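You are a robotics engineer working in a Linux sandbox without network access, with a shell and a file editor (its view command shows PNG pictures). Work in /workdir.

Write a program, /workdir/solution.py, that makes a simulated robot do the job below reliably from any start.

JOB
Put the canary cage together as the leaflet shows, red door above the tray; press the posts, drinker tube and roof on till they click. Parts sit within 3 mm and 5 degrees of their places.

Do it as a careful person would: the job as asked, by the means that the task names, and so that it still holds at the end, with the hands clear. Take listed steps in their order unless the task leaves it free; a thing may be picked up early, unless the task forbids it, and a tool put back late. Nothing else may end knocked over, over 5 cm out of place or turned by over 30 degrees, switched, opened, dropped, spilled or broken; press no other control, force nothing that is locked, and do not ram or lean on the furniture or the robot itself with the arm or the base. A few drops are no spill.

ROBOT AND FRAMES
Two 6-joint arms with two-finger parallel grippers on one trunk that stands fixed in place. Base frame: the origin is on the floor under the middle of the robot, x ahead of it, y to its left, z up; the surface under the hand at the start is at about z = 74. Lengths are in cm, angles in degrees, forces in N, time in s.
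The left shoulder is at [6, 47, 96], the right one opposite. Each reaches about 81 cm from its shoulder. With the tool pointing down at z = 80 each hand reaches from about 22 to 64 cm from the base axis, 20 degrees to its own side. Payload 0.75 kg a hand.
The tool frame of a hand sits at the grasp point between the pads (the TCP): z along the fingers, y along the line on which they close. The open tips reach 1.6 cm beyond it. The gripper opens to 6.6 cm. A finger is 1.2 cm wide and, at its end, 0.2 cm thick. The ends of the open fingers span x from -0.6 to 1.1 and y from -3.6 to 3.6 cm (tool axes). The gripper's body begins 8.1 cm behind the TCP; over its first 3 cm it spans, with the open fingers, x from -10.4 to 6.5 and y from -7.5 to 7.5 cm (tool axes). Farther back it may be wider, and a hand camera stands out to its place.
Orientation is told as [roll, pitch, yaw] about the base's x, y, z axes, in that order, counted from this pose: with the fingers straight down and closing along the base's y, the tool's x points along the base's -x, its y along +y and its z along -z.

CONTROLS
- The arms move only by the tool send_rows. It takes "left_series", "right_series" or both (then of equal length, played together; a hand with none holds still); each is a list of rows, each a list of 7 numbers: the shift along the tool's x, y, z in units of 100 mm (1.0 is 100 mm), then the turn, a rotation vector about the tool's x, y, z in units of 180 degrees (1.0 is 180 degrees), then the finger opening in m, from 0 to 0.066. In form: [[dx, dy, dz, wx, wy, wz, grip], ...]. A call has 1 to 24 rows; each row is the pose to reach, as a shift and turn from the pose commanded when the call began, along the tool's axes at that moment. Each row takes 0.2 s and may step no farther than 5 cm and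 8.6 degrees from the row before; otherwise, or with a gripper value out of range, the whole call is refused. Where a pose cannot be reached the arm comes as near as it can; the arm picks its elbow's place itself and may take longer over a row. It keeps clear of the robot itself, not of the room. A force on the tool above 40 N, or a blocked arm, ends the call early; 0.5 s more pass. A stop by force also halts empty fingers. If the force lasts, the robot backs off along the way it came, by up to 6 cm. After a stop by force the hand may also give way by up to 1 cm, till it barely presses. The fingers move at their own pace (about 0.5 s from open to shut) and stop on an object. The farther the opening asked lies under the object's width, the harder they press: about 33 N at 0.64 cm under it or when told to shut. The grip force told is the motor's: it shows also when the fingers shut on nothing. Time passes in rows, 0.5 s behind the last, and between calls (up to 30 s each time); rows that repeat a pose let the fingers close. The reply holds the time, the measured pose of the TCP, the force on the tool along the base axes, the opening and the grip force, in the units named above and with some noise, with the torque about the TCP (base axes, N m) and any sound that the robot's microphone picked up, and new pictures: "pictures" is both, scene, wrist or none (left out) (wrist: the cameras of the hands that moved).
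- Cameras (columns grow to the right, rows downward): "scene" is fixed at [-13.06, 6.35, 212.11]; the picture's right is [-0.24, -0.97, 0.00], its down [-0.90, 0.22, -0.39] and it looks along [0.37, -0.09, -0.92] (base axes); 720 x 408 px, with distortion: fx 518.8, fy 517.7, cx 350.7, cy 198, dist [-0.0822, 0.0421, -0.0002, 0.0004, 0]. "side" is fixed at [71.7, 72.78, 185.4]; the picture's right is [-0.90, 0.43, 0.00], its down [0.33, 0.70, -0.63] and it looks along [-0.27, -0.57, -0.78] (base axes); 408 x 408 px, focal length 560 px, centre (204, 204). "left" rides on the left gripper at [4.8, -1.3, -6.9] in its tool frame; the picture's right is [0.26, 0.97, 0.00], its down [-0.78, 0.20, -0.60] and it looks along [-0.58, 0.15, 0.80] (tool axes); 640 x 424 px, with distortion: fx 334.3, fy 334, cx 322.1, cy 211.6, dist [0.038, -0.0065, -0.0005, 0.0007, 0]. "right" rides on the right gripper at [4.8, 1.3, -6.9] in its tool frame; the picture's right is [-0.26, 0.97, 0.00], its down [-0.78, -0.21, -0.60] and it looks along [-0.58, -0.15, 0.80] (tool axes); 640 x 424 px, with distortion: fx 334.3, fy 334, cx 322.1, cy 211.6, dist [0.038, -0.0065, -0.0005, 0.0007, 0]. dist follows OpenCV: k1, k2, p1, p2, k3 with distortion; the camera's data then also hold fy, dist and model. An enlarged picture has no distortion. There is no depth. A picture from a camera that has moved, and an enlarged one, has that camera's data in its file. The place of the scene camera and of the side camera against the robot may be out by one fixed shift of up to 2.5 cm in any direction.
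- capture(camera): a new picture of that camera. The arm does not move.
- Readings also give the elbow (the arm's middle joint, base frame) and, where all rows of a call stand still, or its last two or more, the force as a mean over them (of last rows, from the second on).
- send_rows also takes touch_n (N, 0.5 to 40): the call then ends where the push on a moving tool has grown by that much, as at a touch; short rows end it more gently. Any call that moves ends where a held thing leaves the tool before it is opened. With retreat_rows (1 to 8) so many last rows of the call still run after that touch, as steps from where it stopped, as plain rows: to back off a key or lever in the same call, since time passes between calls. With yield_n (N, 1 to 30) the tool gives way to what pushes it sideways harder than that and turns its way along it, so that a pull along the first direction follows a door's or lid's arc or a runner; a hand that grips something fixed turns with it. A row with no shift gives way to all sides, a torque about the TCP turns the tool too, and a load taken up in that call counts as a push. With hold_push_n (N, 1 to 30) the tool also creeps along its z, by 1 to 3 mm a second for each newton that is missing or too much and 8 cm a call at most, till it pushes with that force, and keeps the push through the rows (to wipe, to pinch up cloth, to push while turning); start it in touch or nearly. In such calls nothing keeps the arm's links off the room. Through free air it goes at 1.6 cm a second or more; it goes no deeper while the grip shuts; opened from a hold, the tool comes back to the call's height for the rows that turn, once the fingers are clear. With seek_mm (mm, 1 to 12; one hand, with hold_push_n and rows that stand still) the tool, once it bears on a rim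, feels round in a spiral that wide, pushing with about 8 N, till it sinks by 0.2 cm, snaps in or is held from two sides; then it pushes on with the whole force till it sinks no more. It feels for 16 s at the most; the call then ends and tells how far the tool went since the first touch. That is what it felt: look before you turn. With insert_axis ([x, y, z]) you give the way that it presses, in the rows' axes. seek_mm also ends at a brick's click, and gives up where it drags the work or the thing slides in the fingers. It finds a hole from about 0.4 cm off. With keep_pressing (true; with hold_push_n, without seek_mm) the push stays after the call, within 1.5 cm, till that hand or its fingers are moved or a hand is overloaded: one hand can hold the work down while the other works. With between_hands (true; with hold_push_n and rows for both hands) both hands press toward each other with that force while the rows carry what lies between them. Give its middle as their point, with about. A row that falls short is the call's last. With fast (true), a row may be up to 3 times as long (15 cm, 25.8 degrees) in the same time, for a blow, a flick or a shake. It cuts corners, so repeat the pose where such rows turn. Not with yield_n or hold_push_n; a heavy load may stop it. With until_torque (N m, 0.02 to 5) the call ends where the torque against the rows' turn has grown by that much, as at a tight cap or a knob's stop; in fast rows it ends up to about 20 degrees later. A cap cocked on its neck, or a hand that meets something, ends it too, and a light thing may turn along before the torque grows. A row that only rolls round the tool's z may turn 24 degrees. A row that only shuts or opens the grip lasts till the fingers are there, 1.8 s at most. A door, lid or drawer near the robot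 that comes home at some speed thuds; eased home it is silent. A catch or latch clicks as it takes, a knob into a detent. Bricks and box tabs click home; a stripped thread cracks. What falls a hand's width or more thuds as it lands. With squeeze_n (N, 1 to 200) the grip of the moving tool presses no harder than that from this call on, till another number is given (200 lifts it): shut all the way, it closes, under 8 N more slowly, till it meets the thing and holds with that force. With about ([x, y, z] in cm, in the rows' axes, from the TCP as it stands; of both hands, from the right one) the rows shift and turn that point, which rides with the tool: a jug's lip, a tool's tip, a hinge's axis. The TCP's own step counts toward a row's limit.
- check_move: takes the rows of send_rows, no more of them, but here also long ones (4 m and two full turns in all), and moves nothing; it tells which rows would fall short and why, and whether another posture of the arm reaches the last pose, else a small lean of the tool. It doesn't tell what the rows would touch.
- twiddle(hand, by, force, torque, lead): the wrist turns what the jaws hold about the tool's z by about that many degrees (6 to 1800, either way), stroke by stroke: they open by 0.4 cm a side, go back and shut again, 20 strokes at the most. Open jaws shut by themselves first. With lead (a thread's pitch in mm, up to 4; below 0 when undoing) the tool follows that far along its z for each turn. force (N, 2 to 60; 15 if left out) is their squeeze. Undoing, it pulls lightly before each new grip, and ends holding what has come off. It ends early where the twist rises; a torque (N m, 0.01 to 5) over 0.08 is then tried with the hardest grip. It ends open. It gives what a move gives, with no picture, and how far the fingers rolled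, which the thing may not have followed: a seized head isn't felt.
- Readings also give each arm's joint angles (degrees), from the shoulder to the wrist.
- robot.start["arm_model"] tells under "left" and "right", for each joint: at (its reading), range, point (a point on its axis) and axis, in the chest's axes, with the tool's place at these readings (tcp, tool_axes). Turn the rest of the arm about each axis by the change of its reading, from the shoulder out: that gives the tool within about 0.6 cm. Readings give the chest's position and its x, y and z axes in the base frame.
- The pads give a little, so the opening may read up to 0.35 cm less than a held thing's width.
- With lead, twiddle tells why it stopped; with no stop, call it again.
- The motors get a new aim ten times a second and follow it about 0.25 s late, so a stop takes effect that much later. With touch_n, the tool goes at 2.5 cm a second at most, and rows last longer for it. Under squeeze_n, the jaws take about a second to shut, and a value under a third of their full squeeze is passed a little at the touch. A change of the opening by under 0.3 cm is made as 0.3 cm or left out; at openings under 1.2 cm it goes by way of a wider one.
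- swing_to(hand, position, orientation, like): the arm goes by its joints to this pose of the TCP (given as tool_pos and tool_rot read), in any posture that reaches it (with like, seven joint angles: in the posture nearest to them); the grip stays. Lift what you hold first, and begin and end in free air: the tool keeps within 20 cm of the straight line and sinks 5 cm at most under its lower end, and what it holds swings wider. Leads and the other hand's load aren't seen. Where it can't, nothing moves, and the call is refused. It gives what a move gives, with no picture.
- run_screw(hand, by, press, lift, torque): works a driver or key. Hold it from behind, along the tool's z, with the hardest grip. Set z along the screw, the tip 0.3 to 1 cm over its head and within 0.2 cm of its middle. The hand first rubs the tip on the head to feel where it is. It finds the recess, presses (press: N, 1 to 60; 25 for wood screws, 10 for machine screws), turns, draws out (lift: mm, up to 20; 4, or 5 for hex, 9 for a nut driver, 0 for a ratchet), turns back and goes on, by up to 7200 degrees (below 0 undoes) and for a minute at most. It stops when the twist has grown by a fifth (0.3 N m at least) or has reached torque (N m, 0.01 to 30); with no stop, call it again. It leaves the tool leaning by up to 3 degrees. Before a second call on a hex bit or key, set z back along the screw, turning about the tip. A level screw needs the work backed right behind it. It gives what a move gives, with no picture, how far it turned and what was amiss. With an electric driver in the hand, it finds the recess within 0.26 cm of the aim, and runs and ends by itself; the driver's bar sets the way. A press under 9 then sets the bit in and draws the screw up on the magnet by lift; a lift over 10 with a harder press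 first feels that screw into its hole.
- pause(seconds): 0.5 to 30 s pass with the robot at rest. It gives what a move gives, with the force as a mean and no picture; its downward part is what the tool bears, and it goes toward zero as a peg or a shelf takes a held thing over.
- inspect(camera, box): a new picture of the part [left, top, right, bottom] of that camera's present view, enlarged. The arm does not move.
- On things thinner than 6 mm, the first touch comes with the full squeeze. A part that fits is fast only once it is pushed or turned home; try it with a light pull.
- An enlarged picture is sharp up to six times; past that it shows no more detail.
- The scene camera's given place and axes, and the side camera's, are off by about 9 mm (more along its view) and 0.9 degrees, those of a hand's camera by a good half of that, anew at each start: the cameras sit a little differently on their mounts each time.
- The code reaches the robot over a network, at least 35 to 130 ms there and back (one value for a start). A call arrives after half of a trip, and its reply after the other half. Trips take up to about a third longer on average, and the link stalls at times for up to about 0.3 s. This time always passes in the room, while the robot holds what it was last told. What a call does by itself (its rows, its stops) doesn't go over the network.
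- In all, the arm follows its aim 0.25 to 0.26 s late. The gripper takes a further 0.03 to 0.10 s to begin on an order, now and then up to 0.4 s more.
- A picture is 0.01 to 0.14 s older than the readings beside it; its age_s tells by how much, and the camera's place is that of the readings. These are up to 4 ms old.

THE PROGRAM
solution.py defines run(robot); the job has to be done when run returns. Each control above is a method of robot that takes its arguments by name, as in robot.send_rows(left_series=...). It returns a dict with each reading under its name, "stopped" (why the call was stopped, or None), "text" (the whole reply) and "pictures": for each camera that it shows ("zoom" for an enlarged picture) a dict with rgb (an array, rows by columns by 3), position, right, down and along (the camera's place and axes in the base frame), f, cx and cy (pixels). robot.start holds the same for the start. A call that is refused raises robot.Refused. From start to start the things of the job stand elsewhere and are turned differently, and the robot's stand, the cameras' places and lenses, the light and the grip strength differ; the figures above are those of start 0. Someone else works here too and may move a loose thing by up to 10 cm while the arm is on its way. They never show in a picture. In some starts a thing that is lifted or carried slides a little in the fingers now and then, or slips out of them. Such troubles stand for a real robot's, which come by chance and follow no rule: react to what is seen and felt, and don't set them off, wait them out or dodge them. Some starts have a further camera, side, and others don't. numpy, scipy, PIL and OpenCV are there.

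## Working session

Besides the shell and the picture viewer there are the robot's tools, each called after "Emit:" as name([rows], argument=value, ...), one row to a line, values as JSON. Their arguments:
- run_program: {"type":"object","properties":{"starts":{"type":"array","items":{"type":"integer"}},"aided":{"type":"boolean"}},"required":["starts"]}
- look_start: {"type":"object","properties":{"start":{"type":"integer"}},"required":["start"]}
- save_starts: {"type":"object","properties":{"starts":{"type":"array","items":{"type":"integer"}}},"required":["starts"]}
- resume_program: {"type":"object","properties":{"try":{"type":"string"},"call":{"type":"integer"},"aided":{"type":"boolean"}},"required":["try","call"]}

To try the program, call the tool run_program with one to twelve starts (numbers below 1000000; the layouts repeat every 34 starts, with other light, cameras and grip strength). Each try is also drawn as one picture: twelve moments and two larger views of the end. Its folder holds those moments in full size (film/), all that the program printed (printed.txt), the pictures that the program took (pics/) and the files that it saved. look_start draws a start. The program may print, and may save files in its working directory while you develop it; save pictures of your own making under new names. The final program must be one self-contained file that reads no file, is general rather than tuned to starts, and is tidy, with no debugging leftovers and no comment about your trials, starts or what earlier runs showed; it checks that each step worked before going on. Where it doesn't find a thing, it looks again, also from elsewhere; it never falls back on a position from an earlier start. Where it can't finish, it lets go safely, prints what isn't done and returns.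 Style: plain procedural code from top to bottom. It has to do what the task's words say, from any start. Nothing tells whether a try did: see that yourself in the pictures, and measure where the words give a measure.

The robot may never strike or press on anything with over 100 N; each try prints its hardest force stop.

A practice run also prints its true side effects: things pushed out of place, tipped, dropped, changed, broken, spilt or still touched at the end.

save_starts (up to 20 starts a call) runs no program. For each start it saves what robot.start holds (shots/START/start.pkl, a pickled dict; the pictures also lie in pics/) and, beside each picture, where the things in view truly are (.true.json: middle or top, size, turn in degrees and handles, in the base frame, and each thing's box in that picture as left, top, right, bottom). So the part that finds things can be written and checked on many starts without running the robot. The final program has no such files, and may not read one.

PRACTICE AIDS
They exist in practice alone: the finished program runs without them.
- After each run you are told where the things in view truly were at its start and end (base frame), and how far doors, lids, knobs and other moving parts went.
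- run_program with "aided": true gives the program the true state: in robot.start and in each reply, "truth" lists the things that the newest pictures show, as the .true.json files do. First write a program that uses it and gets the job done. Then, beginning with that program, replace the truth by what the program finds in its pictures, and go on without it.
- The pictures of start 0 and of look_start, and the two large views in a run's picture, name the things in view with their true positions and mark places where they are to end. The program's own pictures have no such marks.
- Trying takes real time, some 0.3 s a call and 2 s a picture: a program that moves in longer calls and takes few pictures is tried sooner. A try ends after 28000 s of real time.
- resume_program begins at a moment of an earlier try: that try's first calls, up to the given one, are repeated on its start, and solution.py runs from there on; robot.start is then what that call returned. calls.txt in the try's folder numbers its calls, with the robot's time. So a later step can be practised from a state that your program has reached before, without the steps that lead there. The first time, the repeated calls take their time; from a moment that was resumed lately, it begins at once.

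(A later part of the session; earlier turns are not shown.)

```bash
cd /workdir/dev; cat src/c_vision.py src/d_arm.py
```

```text
# ---------------------------------------------------------------- pictures

def ramp(value, low, high):
    return np.clip((value - low) / (high - low), 0, 1)


def told_pose(shot):
    axes = np.array([shot["right"], shot["down"], shot["along"]]).T
    return frame(Rotation.from_matrix(axes).as_matrix(), shot["position"])


def lens_of(shot):
    return {"f": np.array([shot["f"], shot.get("fy", shot["f"])]), "c": np.array([shot["cx"], shot["cy"]]) - 0.5,
            "dist": np.array(shot.get("dist", np.zeros(5)), float), "size": np.array(shot["rgb"].shape[1::-1])}


def prepare(shot):
    """A picture with its lens, and a map for each colour of the parts."""
    rgb = cv2.GaussianBlur(shot["rgb"].astype("f4"), (0, 0), 0.7)
    logs = np.log(rgb + 6)
    red, blue, light = logs[..., 0] - logs[..., 1], logs[..., 2] - logs[..., 1], rgb.max(2)
    tints = np.zeros((9,) + light.shape, "f4")
    tints[GREEN] = ramp(red, -0.12, -0.4) * ramp(blue, 0.1, -0.05)
    tints[WHITE] = ramp(blue, -0.45, -0.25) * ramp(np.abs(red), 0.3, 0.18) * ramp(light, 45, 80)
    tints[YELLOW] = np.maximum(ramp(blue + 2.2 * red, -0.15, -0.45) * ramp(red, 0.36, 0.26), ramp(blue + 3.3 * red, -0.1, -0.4))
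    tints[YELLOW] *= ramp(red, -0.15, 0)
    tints[BLUE] = ramp(blue - red, 0.25, 0.6) * ramp(blue, 0, 0.15)
    tints[PALE] = np.maximum(ramp(blue - red, 0, 0.2) * ramp(blue, -0.12, 0) * ramp(light, 45, 80), 0.55 * tints[WHITE])
    tints[WOOD] = ramp(red, 0.06, 0.14) * ramp(blue, -0.2, -0.35) * ramp(light, 45, 80)
    tints[BLACK] = ramp(light, 75, 45) * ramp(rgb.max(2) - rgb.min(2), 28, 16)
    tints[RED] = ramp(red, 0.6, 0.85)
    paler = 0.15 * logs[..., 1] - red
    sums = [cv2.GaussianBlur(part[::4, ::4], (0, 0), 10) for part in (tints[WOOD] * paler, tints[WOOD])]
    tints[PINE] = tints[WOOD] * ramp(paler - cv2.resize(sums[0] / (sums[1] + 1e-6), light.shape[::-1]), 0.02, 0.06)
    return {"rgb": rgb, "tints": tints, **lens_of(shot)}


def project(pic, points):
    """Pixels of points that are given in the camera's axes."""
    depth = np.maximum(points[..., 2], 1e-3)
    x, y = np.clip(points[..., 0] / depth, -1.6, 1.6), np.clip(points[..., 1] / depth, -1.6, 1.6)
    k1, k2, p1, p2, _ = pic["dist"]
    r = x * x + y * y
    grow = 1 + k1 * r + k2 * r * r
    bent = x * grow + 2 * p1 * x * y + p2 * (r + 2 * x * x), y * grow + p1 * (r + 2 * y * y) + 2 * p2 * x * y
    return np.stack(bent, -1) * pic["f"] + pic["c"]


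def rays_of(pic, pixels):
    matrix = np.array([[pic["f"][0], 0, pic["c"][0]], [0, pic["f"][1], pic["c"][1]], [0, 0, 1]])
    flat = cv2.undistortPoints(np.array(pixels, float).reshape(-1, 1, 2), matrix, pic["dist"]).reshape(-1, 2)
    return np.c_[flat, np.ones(len(flat))]


def sample(image, pixels):
    pixels = pixels.astype("f4")
    return cv2.remap(image, pixels[..., 0], pixels[..., 1], cv2.INTER_LINEAR, borderMode=cv2.BORDER_REPLICATE)


def first_hit(bodies, rays):
    """Nearest meeting of a camera's rays with bodies, each a shape and its pose in the camera's axes."""
    reach, colour = np.full(len(rays), np.inf), np.full(len(rays), -1)
    for shape, pose in bodies:
        local = rays @ pose[:3, :3]
        origin = -pose[:3, 3] @ pose[:3, :3]
        with np.errstate(divide="ignore", invalid="ignore"):
            ends = (np.array([shape["corners"].min(0), shape["corners"].max(0)])[:, None] - origin) / local
        near = np.nonzero(np.maximum(ends.min(0).max(1), 0) <= ends.max(0).min(1))[0]
        if len(near):
            r, c = cast(shape, origin, local[near])
            closer = r < reach[near]
            reach[near[closer]], colour[near[closer]] = r[closer], c[closer]
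    return reach, colour


def edge_marks(pic, shape, pose, others=(), most=450):
    """The shape's edge points that the camera sees, with the colour expected on either side of each."""
    point = apply(pose, shape["point"])
    facing_a = np.sum(shape["na"] @ pose[:3, :3].T * point, 1) < 0
    facing_b = np.sum(shape["nb"] @ pose[:3, :3].T * point, 1) < 0
    sharp = np.sum(shape["na"] * shape["nb"], 1) < 0.8
    pixel = project(pic, point)
    shown = (facing_a != facing_b) | (sharp & (facing_a | shape["hollow"]))
    shown &= (point[:, 2] > 1) & (pixel > 4).all(1) & (pixel < pic["size"] - 5).all(1)
    index = np.nonzero(shown)[0]
    run = project(pic, point[index] + 0.01 * shape["along"][index] @ pose[:3, :3].T) - pixel[index]
    length = norm(run, axis=1) * 100 * shape["length"][index] + 1e-9
    spacing = max(2.5, length.sum() / (2 * most))
    take = np.diff(np.floor(np.r_[0, np.cumsum(length)] / spacing)) > 0
    index, run = index[take], run[take]
    normal = np.c_[-run[:, 1], run[:, 0]] / (norm(run, axis=1)[:, None] + 1e-12)
    point, count = point[index], len(index)
    aside = np.c_[normal * 2 / pic["f"], np.zeros(count)] * point[:, 2:]
    rays = np.vstack([point, point - aside, point + aside])
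    reach, colour = first_hit([(shape, pose), *others], rays)
    reach, colour = reach.reshape(3, count), colour.reshape(3, count)
    own = shape["colour"][index]
    slack = 1 - 0.03 / point[:, 2]
    clear = (reach[0] > slack) & (reach[1:] > 1 - np.where(colour[1:] == own, 1.3, 0.6) / point[:, 2]).all(0) & (colour[1:] == own).any(0)
    clear &= ~((colour[1:] == BLACK).any(0) & (own != BLACK))
    return {"index": index[clear], "point": shape["point"][index[clear]], "normal": normal[clear],
            "own": own[clear], "same": (colour[1:] == own).T[clear], "spacing": spacing}


def slopes(pic, pose, marks):
    """Pixels of the marks, and how far each moves across its edge for a small motion of the shape."""
    point = apply(pose, marks["point"])
    x, y, z = point.T
    nx, ny = (marks["normal"] * pic["f"]).T
    push = np.c_[nx / z, ny / z, -(nx * x + ny * y) / z ** 2] @ pose[:3, :3]
    return project(pic, point), np.c_[push, np.cross(marks["point"], push)]


def tint_at(pic, own, pixels):
    value = np.zeros(pixels.shape[:2], "f4")
    for colour in np.unique(own):
        value[own == colour] = sample(pic["tints"][colour], pixels[own == colour])
    return value


def edge_finds(pic, marks, pixel, span):
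    """Along each mark's normal: where edges lie (pixels from the mark) and how well each suits it."""
    steps = np.arange(-span - 3, span + 4.0)
    line = pixel[:, None] + steps[:, None] * marks["normal"][:, None]
    tangent = (marks["normal"][:, ::-1] * [1, -1])[:, None]
    rgb = sum(sample(pic["rgb"], line + k * tangent) for k in (-1.5, 0, 1.5)) / 3
    tint = tint_at(pic, marks["own"], line)
    change = norm(rgb[:, 2:] - rgb[:, :-2], axis=2)
    before, here, after = change[:, 1:-3], change[:, 2:-2], change[:, 3:-1]
    contrast = here / (norm(rgb[:, 3:-3], axis=2) + 40)
    suit = contrast ** 2 / (contrast ** 2 + 0.045 ** 2) * ((here >= before) & (here > after))
    for side, seen in enumerate(((tint[:, :-6] + tint[:, 1:-5]) / 2, (tint[:, 6:] + tint[:, 5:-1]) / 2)):
        suit *= np.where(marks["same"][:, side:side + 1], np.minimum(0.02 + 1.4 * seen, 1), 1 - 0.8 * seen * (marks["own"] != WOOD)[:, None])
    nudge = 0.5 * (before - after) / np.minimum(before - 2 * here + after, -1e-6)
    return steps[3:-3] + np.clip(nudge, -0.5, 0.5), suit


def mark_weights(pic, pose, marks):
    """One over the variance of each mark's place in the picture. Neighbours err alike, so only so many count."""
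    scale = pic["f"][0] / apply(pose, marks["point"])[:, 2]
    return min(0.25, 24 / len(scale)) / (0.5 ** 2 + (0.025 * scale) ** 2)


def refine(pic, shape, pose, prior, cov, others, spans=(7, 4, 3)):
    """Fits a shape's pose, in the camera's axes, to the edges in a picture.

    Gives the pose, the information that the picture holds on it, the share of its edges that were found, and their
    length in the picture."""
    weight = inv(cov)
    for span in spans:
        marks = edge_marks(pic, shape, pose, others)
        if len(marks["own"]) < 12:
            return pose, np.zeros((6, 6)), 0.0, 0.0
        pixel, slope = slopes(pic, pose, marks)
        where, suit = edge_finds(pic, marks, pixel, span)
        trust = mark_weights(pic, pose, marks)
        near = np.sqrt(1 + (0.03 * pic["f"][0] / apply(pose, marks["point"])[:, 2:]) ** 2)
        off, move = untwist(inv(prior) @ pose), np.zeros(6)
        for width in np.geomspace(span / 2, max(0.7, span / 5), 8):
            miss = where - (slope @ move)[:, None]
            vote = suit * np.exp(-0.5 * (miss / np.maximum(width, 0.7 * near)) ** 2)
            vote /= vote.sum(1, keepdims=True) + 0.15
            info = (slope.T * trust * vote.sum(1)) @ slope
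            move += np.linalg.solve(info + weight, slope.T @ (trust * (vote * miss).sum(1)) - weight @ (off + move))
        pose = pose @ twist(move)
    return pose, info, (suit * np.exp(-0.5 * (miss / near) ** 2)).max(1).mean(), marks["spacing"] * len(suit)


def blurred_tint(pic, colour, level):
    """A colour's map, blurred over 2 ** (level / 2) pixels."""
    maps = pic.setdefault("blurred", {})
    if (colour, level) not in maps:
        maps[colour, level] = cv2.GaussianBlur(pic["tints"][PINE if colour == WOOD else colour], (0, 0), 2 ** (level / 2))
    return maps[colour, level]


def scatter_search(pic, shape, pose, cov, others, count=2):
    """Draws poses from a covariance and narrows them down to those whose outline lies on its colour's rim.

    Gives a few such poses, each with a score."""
    marks = edge_marks(pic, shape, pose, others, most=140)
    rim = marks["same"][:, 0] != marks["same"][:, 1]
    if rim.sum() < 8:
        return []
    root = np.linalg.cholesky(cov)
    point, own = marks["point"][rim], marks["own"][rim]
    inward = (marks["normal"][rim] * np.where(marks["same"][rim, :1], -1, 1))[:, None]
    pixel = project(pic, apply(pose, point))
    flow = np.stack([project(pic, apply(pose @ twist(0.01 * step), point)) - pixel for step in root.T], 1) * 100
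    reach = np.sqrt(np.mean(np.sum(flow ** 2, (1, 2))))
    draws, size = np.vstack([np.zeros(6), 1.4 * state.random.normal(size=(700, 6))]), 1.0
    while True:
        level = int(np.clip(2 * np.log2(0.22 * size * reach + 1e-9), 0, 7))
        spots, depth, score = pixel[:, None] + draws @ flow, 1.2 * 2 ** (level / 2) * inward, 0
        for colour in np.unique(own):
            tint, mine = blurred_tint(pic, colour, level), own == colour
            score += (sample(tint, (spots + depth)[mine]) - sample(tint, (spots - depth)[mine])).sum(0) / len(own)
        order = np.argsort(-score * np.exp(-0.008 * np.sum(draws ** 2, 1)))
        best = []
        for k in order[:150]:
            if all(norm((draws[k] - draws[j]) @ flow, axis=1).mean() > max(2.5, 0.15 * size * reach) for j in best):
                best.append(k)
            if len(best) == 8:
                break
        if size * reach < 3:
            return [(score[k], pose @ twist(root @ draws[k])) for k in best[:count]]
        size *= 0.55
        draws = np.vstack([draws[best], np.repeat(draws[best], 45, 0) + size * state.random.normal(size=(45 * len(best), 6))])


# ---------------------------------------------------------------- the arms

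SHOULDER = {"left": np.array([6, 47, 96.0]), "right": np.array([6, -47, 96.0])}
DECK, DECK_EDGE = 83.2, 17.6
DECK_SHAPE = join([box((-20, DECK_EDGE), (-62, 62), (DECK - 2.5, DECK), BLACK)])
LOWEST = np.array([-170, -98, 24, -168, 12, -168])
HIGHEST = np.array([170, 66, 172, 168, 120, 168])
LIMB = join([box((-3, 3), (-3, 3), (0, 33), BLACK)])
LIMB["cloud"] = surface_points(LIMB["solids"], 2.0)
FINGER = [(1.6, 0.6, 0.22), (-2.5, 1.8, 1.5), (-5, 2.95, 2.15), (-5.8, 2.95, 2.15), (-7.7, 2.3, 2.15)]
BODY = [box((-2.4, 2.7), (-7.5, 7.5), (-10.3, -7.7), BLACK), box((2.7, 6.6), (-2.5, 2.5), (-9.7, -7.1), BLACK),
        box((-11.8, -2.4), (-2.3, 2.3), (-14.3, -9.4), BLACK), box((-3.3, 3.3), (-3.3, 3.3), (-23, -10.3), BLACK)]
BERTH = np.array([0, 0, 0.1, 0.1, 0.3, 0.3, 0.3, 0.3])


@lru_cache(maxsize=None)
def hand_shape(width):
    """The hand in its tool's axes: two finger tips, two finger roots, and the body."""
    fingers = [taper([(z, (0.14 - half, 0.14 + half), (s * width / 2, s * (width / 2 + thick))) for z, half, thick in levels], BLACK)
               for levels in (FINGER[:2], FINGER[1:]) for s in (-1, 1)]
    shape = join(fingers + BODY)
    shape["cloud"] = surface_points(shape["solids"], 2.0)
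    shape["fine"] = np.vstack([shape["cloud"], surface_points(fingers[:2], 0.7)])
    return shape


def link_poses(hand, q):
    """Poses of the six links; each joint turns about the z or y axis of its link."""
    waist = shift(*SHOULDER[hand]) @ turn("z", q[0])
    upper = waist @ turn("y", q[1])
    elbow = upper @ shift(6, 0, 30) @ turn("y", q[2])
    fore = elbow @ shift(z=30) @ turn("z", q[3])
    wrist = fore @ turn("y", q[4])
    return np.array([waist, upper, elbow, fore, wrist, wrist @ turn("z", q[5]) @ shift(z=20)])


def tool_at(hand, q):
    return link_poses(hand, q)[5]


def joint_twists(links):
    """The motion (a twist at the base frame's origin) that each joint gives per degree."""
    axes = links[np.arange(6), :3, [2, 1, 1, 2, 1, 2]]
    return np.vstack([np.cross(links[:, :3, 3], axes).T, axes.T]) * np.radians(1)


def solve_joints(hand, pose):
    """Joint angles for one or many poses of the tool, with the elbow up and the wrist bent down; NaN out of reach."""
    x, y, z = np.moveaxis(pose[..., :3, 3] - 20 * pose[..., :3, 2] - SHOULDER[hand], -1, 0)
    upper, kink, reach = np.hypot(30, 6), np.arctan2(6, 30), np.sqrt(x * x + y * y + z * z)
    reach = np.where((reach > 5) & (reach < upper + 30), reach, np.nan)
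    lean = np.arctan2(np.hypot(x, y), z) - np.arccos((upper ** 2 + reach ** 2 - 900) / (2 * upper * reach))
    bend, waist = np.arccos((reach ** 2 - upper ** 2 - 900) / (60 * upper)), np.arctan2(y, x)
    c, s, cw, sw = (f(angle)[..., None] for angle in (lean + bend, waist) for f in (np.cos, np.sin))
    ahead = cw * pose[..., 0, :3] + sw * pose[..., 1, :3]
    across, side, along = c * ahead - s * pose[..., 2, :3], cw * pose[..., 1, :3] - sw * pose[..., 0, :3], s * ahead + c * pose[..., 2, :3]
    return np.degrees(np.stack([waist, lean - kink, bend + kink, np.arctan2(side[..., 2], across[..., 2]),
                                np.arccos(np.clip(along[..., 2], -1, 1)), np.arctan2(along[..., 1], -along[..., 0])], -1))


def strain(hand, q):
    """How awkward true joint angles are for work: 0 at ease, infinite where the arm can't stand so."""
    read = q - arms[hand]["offset"]
    slack = np.minimum(read - LOWEST, HIGHEST - read)
    cost = np.sum(np.maximum(1 - slack / [10, 10, 22, 20, 18, 20], 0) ** 2 * [1, 2, 4, 2, 3, 2], -1)
    return np.where((slack > 0).all(-1), cost, np.inf)


def joints_for(hand, pose):
    """True joint angles for a true pose of the tool, if the arm can work there."""
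    q = solve_joints(hand, pose)
    return q if strain(hand, q) < np.inf else None


def joints_now(hand):
    arm = arms[hand]
    return arm["read"] + arm["offset"] + arm["flex"]


def arm_bodies(hand, q=None, width=None):
    """The arm's shapes with their poses: hand, forearm, upper arm."""
    links = link_poses(hand, joints_now(hand) if q is None else q)
    width = round(arms[hand]["width"] if width is None else width, 1)
    return [(hand_shape(max(width, 0.0)), links[5]), (LIMB, links[2]), (LIMB, links[1] @ turn("y", 11))]
```

```bash
cd /workdir/dev; cat src/e_belief.py src/f_motion.py
```

```text
# ---------------------------------------------------------------- what is known, and how well
# One Kalman filter holds the arms' joint errors, the cameras' mounts and every thing's pose. A pose is kept against
# the thing's parent: the room (None), the hand that holds it, or the part that it sits on.

FLEX = np.array([0.2, 0.18, 0.2, 0.35, 0.35, 0.35])


def new_slot(cov):
    size = len(state.cov)
    state.cov = np.pad(state.cov, (0, 6))
    state.cov[size:, size:] = cov
    return slice(size, size + 6)


def add_thing(name, shape, parent, pose, cov):
    things[name] = {"shape": shape, "votes": 0, "slot": things[name]["slot"] if name in things else new_slot(cov)}
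    put_thing(name, parent, pose, cov)


def put_thing(name, parent, pose, cov):
    """Starts anew with a thing, at this pose against its parent."""
    things[name].update(parent=parent, pose=pose)
    slot = things[name]["slot"]
    state.cov[slot], state.cov[:, slot] = 0, 0
    state.cov[slot, slot] = cov


def loosen(name, cm, degrees, axes=np.eye(4)):
    slot = things[name]["slot"]
    state.cov[slot, slot] += spread(cm, degrees, axes)


def pose_of(name):
    if name is None:
        return np.eye(4)
    if name in HANDS:
        return tool_at(name, joints_now(name))
    return pose_of(things[name]["parent"]) @ things[name]["pose"]


def slope_of(name):
    """How a hand or thing moves (as a twist at the base frame's origin) with the filter's unknowns."""
    if name is None:
        return np.zeros((6, len(state.cov)))
    if name in HANDS:
        slope = slope_of(None)
        twists = joint_twists(link_poses(name, joints_now(name)))
        slope[:, arms[name]["offset slot"]] = slope[:, arms[name]["flex slot"]] = twists
        return slope
    slope = slope_of(things[name]["parent"])
    slope[:, things[name]["slot"]] = adjoint(pose_of(name))
    return slope


def gain_of(slope, info, cov):
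    """The filter's gain for a sight of slope @ unknowns that holds this information."""
    across = cov @ slope.T
    return across @ np.linalg.solve(np.eye(6) + info @ slope @ across, info)


def learn(slope, change, info):
    """Takes in that slope @ unknowns is best changed by change, after a sight with this information."""
    across = state.cov @ slope.T
    step = across @ np.linalg.solve(slope @ across + 1e-10 * np.eye(6), change)
    state.cov -= gain_of(slope, info, state.cov) @ across.T
    state.cov = (state.cov + state.cov.T) / 2
    for arm in arms.values():
        arm["offset"] += step[arm["offset slot"]]
        arm["flex"] += step[arm["flex slot"]]
    for thing in things.values():
        thing["pose"] = thing["pose"] @ twist(step[thing["slot"]])


def read_tool(reply, hand):
    rot = Rotation.from_euler("xyz", reply[hand + "_tool_rot"], degrees=True).as_matrix()
    return frame(rot, reply[hand + "_tool_pos"]) @ DOWN


def note(reply):
    """Takes in a reply's readings. The passing part of a joint's error is forgotten as the arm moves."""
    for hand, arm in arms.items():
        if hand + "_tool_pos" not in reply:
            continue
        told = np.delete(reply[hand + "_joint angles"], 2) * np.where([1, 0, 0, 1, 0, 1], -1 if hand == "left" else 1, 1)
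        read = solve_joints(hand, read_tool(reply, hand))
        if not np.abs(read - told).max() < 3:
            read = told
        keep = np.exp(-(np.abs(read - arm.get("read", read)).max() / 40) ** 1.4)
        slot = arm["flex slot"]
        state.cov[slot] *= keep
        state.cov[:, slot] *= keep
        state.cov[slot, slot] += np.diag(FLEX ** 2) * (1 - keep ** 2)
        arm.update(read=read, flex=arm["flex"] * keep, width=reply[hand + "_gripper_width"],
                   force=np.array(reply[hand + "_ft_force"], float))
    state.heard += " ".join(line for line in reply.get("text", "").split("\n") if line.startswith("heard"))
    return reply


def begin(robot):
    arms.clear()
    things.clear()
    state.robot, state.cov, state.heard, state.lens = robot, np.zeros((0, 0)), "", {}
    state.random, state.clutter = np.random.default_rng(1), np.zeros((0, 3))
    for hand in HANDS:
        arms[hand] = {"offset": np.zeros(6), "flex": np.zeros(6), "trim": np.zeros(6), "stick": np.zeros(6),
                      "offset slot": new_slot(np.diag([1.5, 0.8, 0.8, 2.5, 2.5, 2.5]) ** 2),
                      "flex slot": new_slot(np.diag(FLEX ** 2)), "aim": None, "grip": 6.6, "holds": None, "needs": []}
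    note(robot.start)
    for camera in ("scene", *HANDS):
        shot = robot.start["pictures"][camera]
        state.lens[camera] = lens_of(shot)
        if camera == "scene":
            add_thing("scene camera", None, None, told_pose(shot), spread(1.2, 1.0))
        else:
            add_thing(camera + " camera", None, camera, inv(pose_of(camera)) @ told_pose(shot), spread(0.7, 0.6))


# ---------------------------------------------------------------- moving an arm

SAG = np.array([0, 0.026, 0.022, 0.055, 0.03, 0])
STICK = np.array([0.28, 0.1, 0.35, 0.15, 0.15, 0.22])
GAINS = np.array([43, 265, 227, 78, 37, 10.4])


def lags(hand, read):
    """How far past their angles the joints are aimed to bear the arm's weight, and their dead bands (degrees)."""
    links = link_poses(hand, read)
    twists = np.degrees(joint_twists(links))
    lever = -(twists[:3] - skew(apply(links[5], (0, 0, -10))) @ twists[3:])[2]
    band = STICK + arms[hand]["stick"] + np.abs(lever) * [0, 0.012, 0, 0, 0, 0]
    return arms[hand]["trim"] - SAG * lever, np.maximum(band, 0.05)


def give_for(hand, force, point):
    """How far past their angles the joints are aimed (degrees) so that the hand pushes with a force (N) at a point."""
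    twists = np.degrees(joint_twists(link_poses(hand, joints_now(hand))))
    return np.degrees(force @ (twists[:3] - skew(point) @ twists[3:]) / 100 / GAINS)


def send(hand, poses, **options):
    """Sends the tool's aim through these poses. False if the arm was stopped or fell short."""
    arm, poses = arms[hand], list(poses)
    while poses:
        back, rows, last = inv(arm["aim"]), [], np.zeros(6)
        while poses and len(rows) < 24:
            row = untwist(back @ poses[0])
            over = max(norm(row[:3] - last[:3]) / 4.9, np.degrees(norm(row[3:] - last[3:])) / 8.4)
            if rows and (norm(row[3:]) > 2.6 or over > 1 and norm(row[3:]) > 1):
                break
            if over > 1:
                poses.insert(0, blend(arm["aim"], poses[0], 0.5))
                continue
            arm["aim"], last = poses.pop(0), row
            rows.append([*(row[:3] / 10).tolist(), *(row[3:] / np.pi).tolist(), arm["grip"] / 100])
        reply = note(state.robot.send_rows(**{hand + "_series": rows}, **options))
        if reply["stopped"] or "out of reach" in reply["text"]:
            log(hand, "stopped:", reply["text"].split("\n")[-2:])
            arm.update(aim=tool_at(hand, arm["read"]), adrift=True)
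            return False
    return True


def take_aim(hand):
    """In free air, gives the arm an aim that is known, at about the place where it stands."""
    arm = arms[hand]
    aim = tool_at(hand, arm["read"] + lags(hand, arm["read"])[0])
    angles = Rotation.from_matrix((aim @ DOWN)[:3, :3]).as_euler("xyz", degrees=True)
    try:
        note(state.robot.swing_to(hand=hand, position=aim[:3, 3].tolist(), orientation=angles.tolist()))
        arm.update(aim=aim, adrift=False)
    except state.robot.Refused:
        arm.update(aim=tool_at(hand, arm["read"]) if arm["aim"] is None else arm["aim"], adrift=True)


def follow(hand, path, free=True, press=None, hold=0, **options):
    """Takes the joints through true angles, one set for each row, aiming past their sag and friction.

    Moves in free air teach the sag and the friction. With press, the aim also gives way for that force (N)."""
    arm = arms[hand]
    reads = [arm["read"]] + [q - arm["offset"] - arm["flex"] for q in path]
    way, aims = np.zeros(6), []
    for k in range(1, len(reads)):
        way = np.clip((reads[min(k + 1, len(path))] - reads[max(k - 2, 0)]) / 0.06, -1, 1)
        sag, band = lags(hand, reads[k])
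        aims.append(reads[k] + sag + way * band + (0 if press is None else press * k / len(path)))
    done = send(hand, [tool_at(hand, q) for q in aims + aims[-1:] * hold], **options)
    if done and free:
        sag, band = lags(hand, arm["read"])
        rest = aims[-1] - arm["read"] - sag
        slid = (arm["read"] - reads[0]) * way > 0.1
        miss = np.clip(rest - np.where(slid, way * band, np.clip(rest, -band, band)), -0.8, 0.8)
        arm["trim"] = np.clip(arm["trim"] + 0.45 * miss, -1.2, 1.2)
        arm["stick"] = np.clip(arm["stick"] + 0.1 * miss * way * slid, -0.15, 0.4)
    return done


def line_to(hand, goal, pace=1.5, start=None):
    """True joint angles along a straight line of the tool, pace cm apart. None if a part is out of reach."""
    start = pose_of(hand) if start is None else start
    length, angle = gap(start, goal)
    count = int(max(length / pace, angle / (2.5 * pace))) + 1
    path = solve_joints(hand, np.array([blend(start, goal, k / count) for k in range(count + 1)]))
    return list(path[1:]) if np.abs(np.diff(path, axis=0)).max() < 25 else None


def slide(hand, goal, pace=1.5, **options):
    path = line_to(hand, goal, pace)
    if path is None:
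        raise Trouble(f"the {hand} arm can't follow the line")
    return follow(hand, path, **options)


def settle(hand, goal, tolerance, points=((0, 0, 0),), axes=np.eye(3), tries=5):
    """Corrects the tool in free air till its points read close to where they lie at goal, along some axes."""
    for k in range(tries):
        miss = norm((apply(pose_of(hand), points) - apply(goal, points)) @ axes.T, axis=1).max()
        log("   settle", hand, "%.3f" % miss)
        if miss < tolerance * (1 + 0.15 * k):
            return
        slide(hand, goal, 1.0)


def set_grip(hand, width, rows=3, **options):
    arms[hand]["grip"] = float(np.clip(width, 0, 6.6))
    send(hand, [arms[hand]["aim"]] * rows, **options)


# ---------------------------------------------------------------- keeping clear

def holder_of(name):
    while name in things:
        name = things[name]["parent"]
    return name


def room_for(hand, without=(), alone=False):
    """Points on everything that is in an arm's way."""
    clouds = [apply(pose_of(name), thing["shape"]["cloud"]) for name, thing in things.items()
              if thing["shape"] and name not in without and (hand is None or holder_of(name) != hand)]
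    clouds += [state.clutter, np.linspace((DECK_EDGE, -70, DECK), (DECK_EDGE, 70, DECK), 100)]
    if not alone:
        clouds += [apply(pose, shape["cloud"]) for shape, pose in arm_bodies(OTHER[hand])] + arms[OTHER[hand]]["needs"]
    points = np.vstack(clouds)
    return {"points": points, "tree": cKDTree(points)}


def floor_gap(points):
    """How far points stay over the table, and over the robot's own deck."""
    over_deck = np.maximum(points[:, 0] - DECK_EDGE, points[:, 2] - DECK)
    return min(points[:, 2].min() - TABLE, over_deck.min())


def clearance(hand, q, room, width=None, load=None, fingers=True):
    """The least gap (cm, up to 4) between the arm at true angles q, or its load of points, and the room."""
    least, bodies = 4.0, arm_bodies(hand, q, width)
    for shape, pose in bodies:
        local = apply(inv(pose), room["points"])
        near = local[((local > shape["corners"].min(0) - 4) & (local < shape["corners"].max(0) + 4)).all(1)]
        first = 0 if fingers or shape is LIMB else len(shape["solids"]) - 1
        if len(near):
            least = min(least, outside(shape, near)[first:].min())
        least = min(least, floor_gap(apply(pose, shape["corners"][16 if first else 0:])))
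    if load is not None:
        points = apply(bodies[0][1], load)
        least = min(least, floor_gap(points), room["tree"].query(points, distance_upper_bound=5)[0].min() - 0.4)
    return least


def load_of(hand):
    """Points, in the tool's axes, on all that a hand carries."""
    clouds = [apply(inv(pose_of(hand)) @ pose_of(name), thing["shape"]["cloud"]) for name, thing in things.items()
              if thing["shape"] and holder_of(name) == hand]
    return np.vstack(clouds) if clouds else None


def sweep(hand, a, b):
    """How far (cm) the hand's farthest parts travel between two sets of joint angles, and how far it turns."""
    poses = [tool_at(hand, a + (b - a) * part) for part in np.linspace(0, 1, 7)]
    steps = np.array([gap(p, q) for p, q in zip(poses, poses[1:])]).max(0) * 6
    return steps[0], steps[1]


def leg_is_clear(hand, a, b, room, load, ends, margin):
    """Whether the arm keeps a margin from a to b; near the path's two ends it may be as close as it is there."""
    length, angle = sweep(hand, a, b)
    count = int((length + 0.25 * angle) / (0.8 + 0.7 * margin)) + 2
    for k in sorted(range(count + 1), key=lambda k: abs(k - count / 2)):
        q = a + (b - a) * k / count
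        need = min([margin] + [room_there + 0.04 * margin * np.abs(q - end).max() for end, room_there in ends]) - 0.25
        if clearance(hand, q, room, load=load) < need:
            return False
    return True


def raised(q, lift):
    return np.clip(q + lift * np.array([0, -1, 0.25, 0, 0.75, 0]), LOWEST, HIGHEST)


def ways_out(hand, end, clear):
    """Short paths from a posture into freer air, the simplest first: along a line of the tool, then lifting the arm."""
    tool = tool_at(hand, end)
    outs = [out for cm in (4, 9) for out in (tool @ shift(z=-cm), shift(z=cm) @ tool)] + [shift(3, 0, 3) @ tool]
    firsts = [[end]] + [[end, q] for q in (joints_for(hand, out) for out in outs) if q is not None and clear(end, q)]
    ways = list(enumerate(firsts))
    for k, way in enumerate(firsts[:1] + firsts[1:][-2:]):
        tops = [raised(way[-1], lift) for lift in (10, 22, 40)]
        tops += [raised(way[-1] + state.random.normal(size=6) * [15, 10, 15, 20, 20, 20], 20) for _ in range(3)]
        ways += [(2 + 2 * k + 1.5 * j, way + [q]) for j, q in enumerate(tops) if clear(way[-1], q)]
    return ways


def find_path(hand, goal, room):
    start, load = joints_now(hand), load_of(hand)
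    ends = [(q, clearance(hand, q, room, load=load)) for q in (start, goal)]
    for margin in (2.5, 1.4, 0.7) if ends[1][1] > 0.1 else ():
        def clear(a, b):
            return leg_is_clear(hand, a, b, room, load, ends, margin)

        if clear(start, goal):
            return [goal]
        pairs = itertools.product(ways_out(hand, start, clear), ways_out(hand, goal, clear))
        for (_, out), (_, back) in sorted(pairs, key=lambda pair: pair[0][0] + pair[1][0])[1:200]:
            if clear(out[-1], back[-1]):
                return out[1:] + back[::-1]
    return None


def run_path(hand, path):
    if arms[hand].get("adrift", True):
        take_aim(hand)
    rows, a = [], joints_now(hand)
    for b in path:
        length, angle = sweep(hand, a, b)
        count = int(max(length / 4.4, angle / 7.6)) + 1
        speeds = np.ones(count) if count < 3 else np.r_[0.5, np.ones(count - 1), 0.5]
        rows += [a + (b - a) * part for part in np.cumsum(speeds) / speeds.sum()]
        a = b
    if not follow(hand, rows):
        raise Trouble(f"the {hand} arm was stopped on its way")


def rest_angles(hand, inward=25):
    return np.array([-inward if hand == "left" else inward, -55, 125, 0, 95, 0.0])


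def park(hand, inward=25):
    goal = rest_angles(hand, inward)
    if np.abs(joints_now(hand) - goal).max() > 8:
        path = find_path(hand, goal, room_for(hand))
        run_path(hand, path or [raised(joints_now(hand), 25), goal])


def travel(hand, goal):
    """Takes the arm to true joint angles by a clear way; the other arm makes room if it has to."""
    path = find_path(hand, goal, room_for(hand))
    if path is None and arms[OTHER[hand]]["holds"] is None:
        park(OTHER[hand])
        path = find_path(hand, goal, room_for(hand))
    if path is None:
        raise Trouble(f"no clear way for the {hand} arm")
    run_path(hand, path)


def reserve(hand, poses):
    """Keeps the other arm out of the room that an arm and its load need at these poses of the tool."""
    other, load = OTHER[hand], load_of(hand)
    needs = [apply(pose, shape["cloud"]) for q in solve_joints(hand, np.array(poses)) if not np.isnan(q).any()
             for shape, pose in arm_bodies(hand, q)] + [apply(pose, load) for pose in poses if load is not None]
    if needs and arms[other]["holds"] is None and clearance(other, joints_now(other), {"points": np.vstack(needs)}) < 2.5:
        park(other)
    arms[hand]["needs"] = needs
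```

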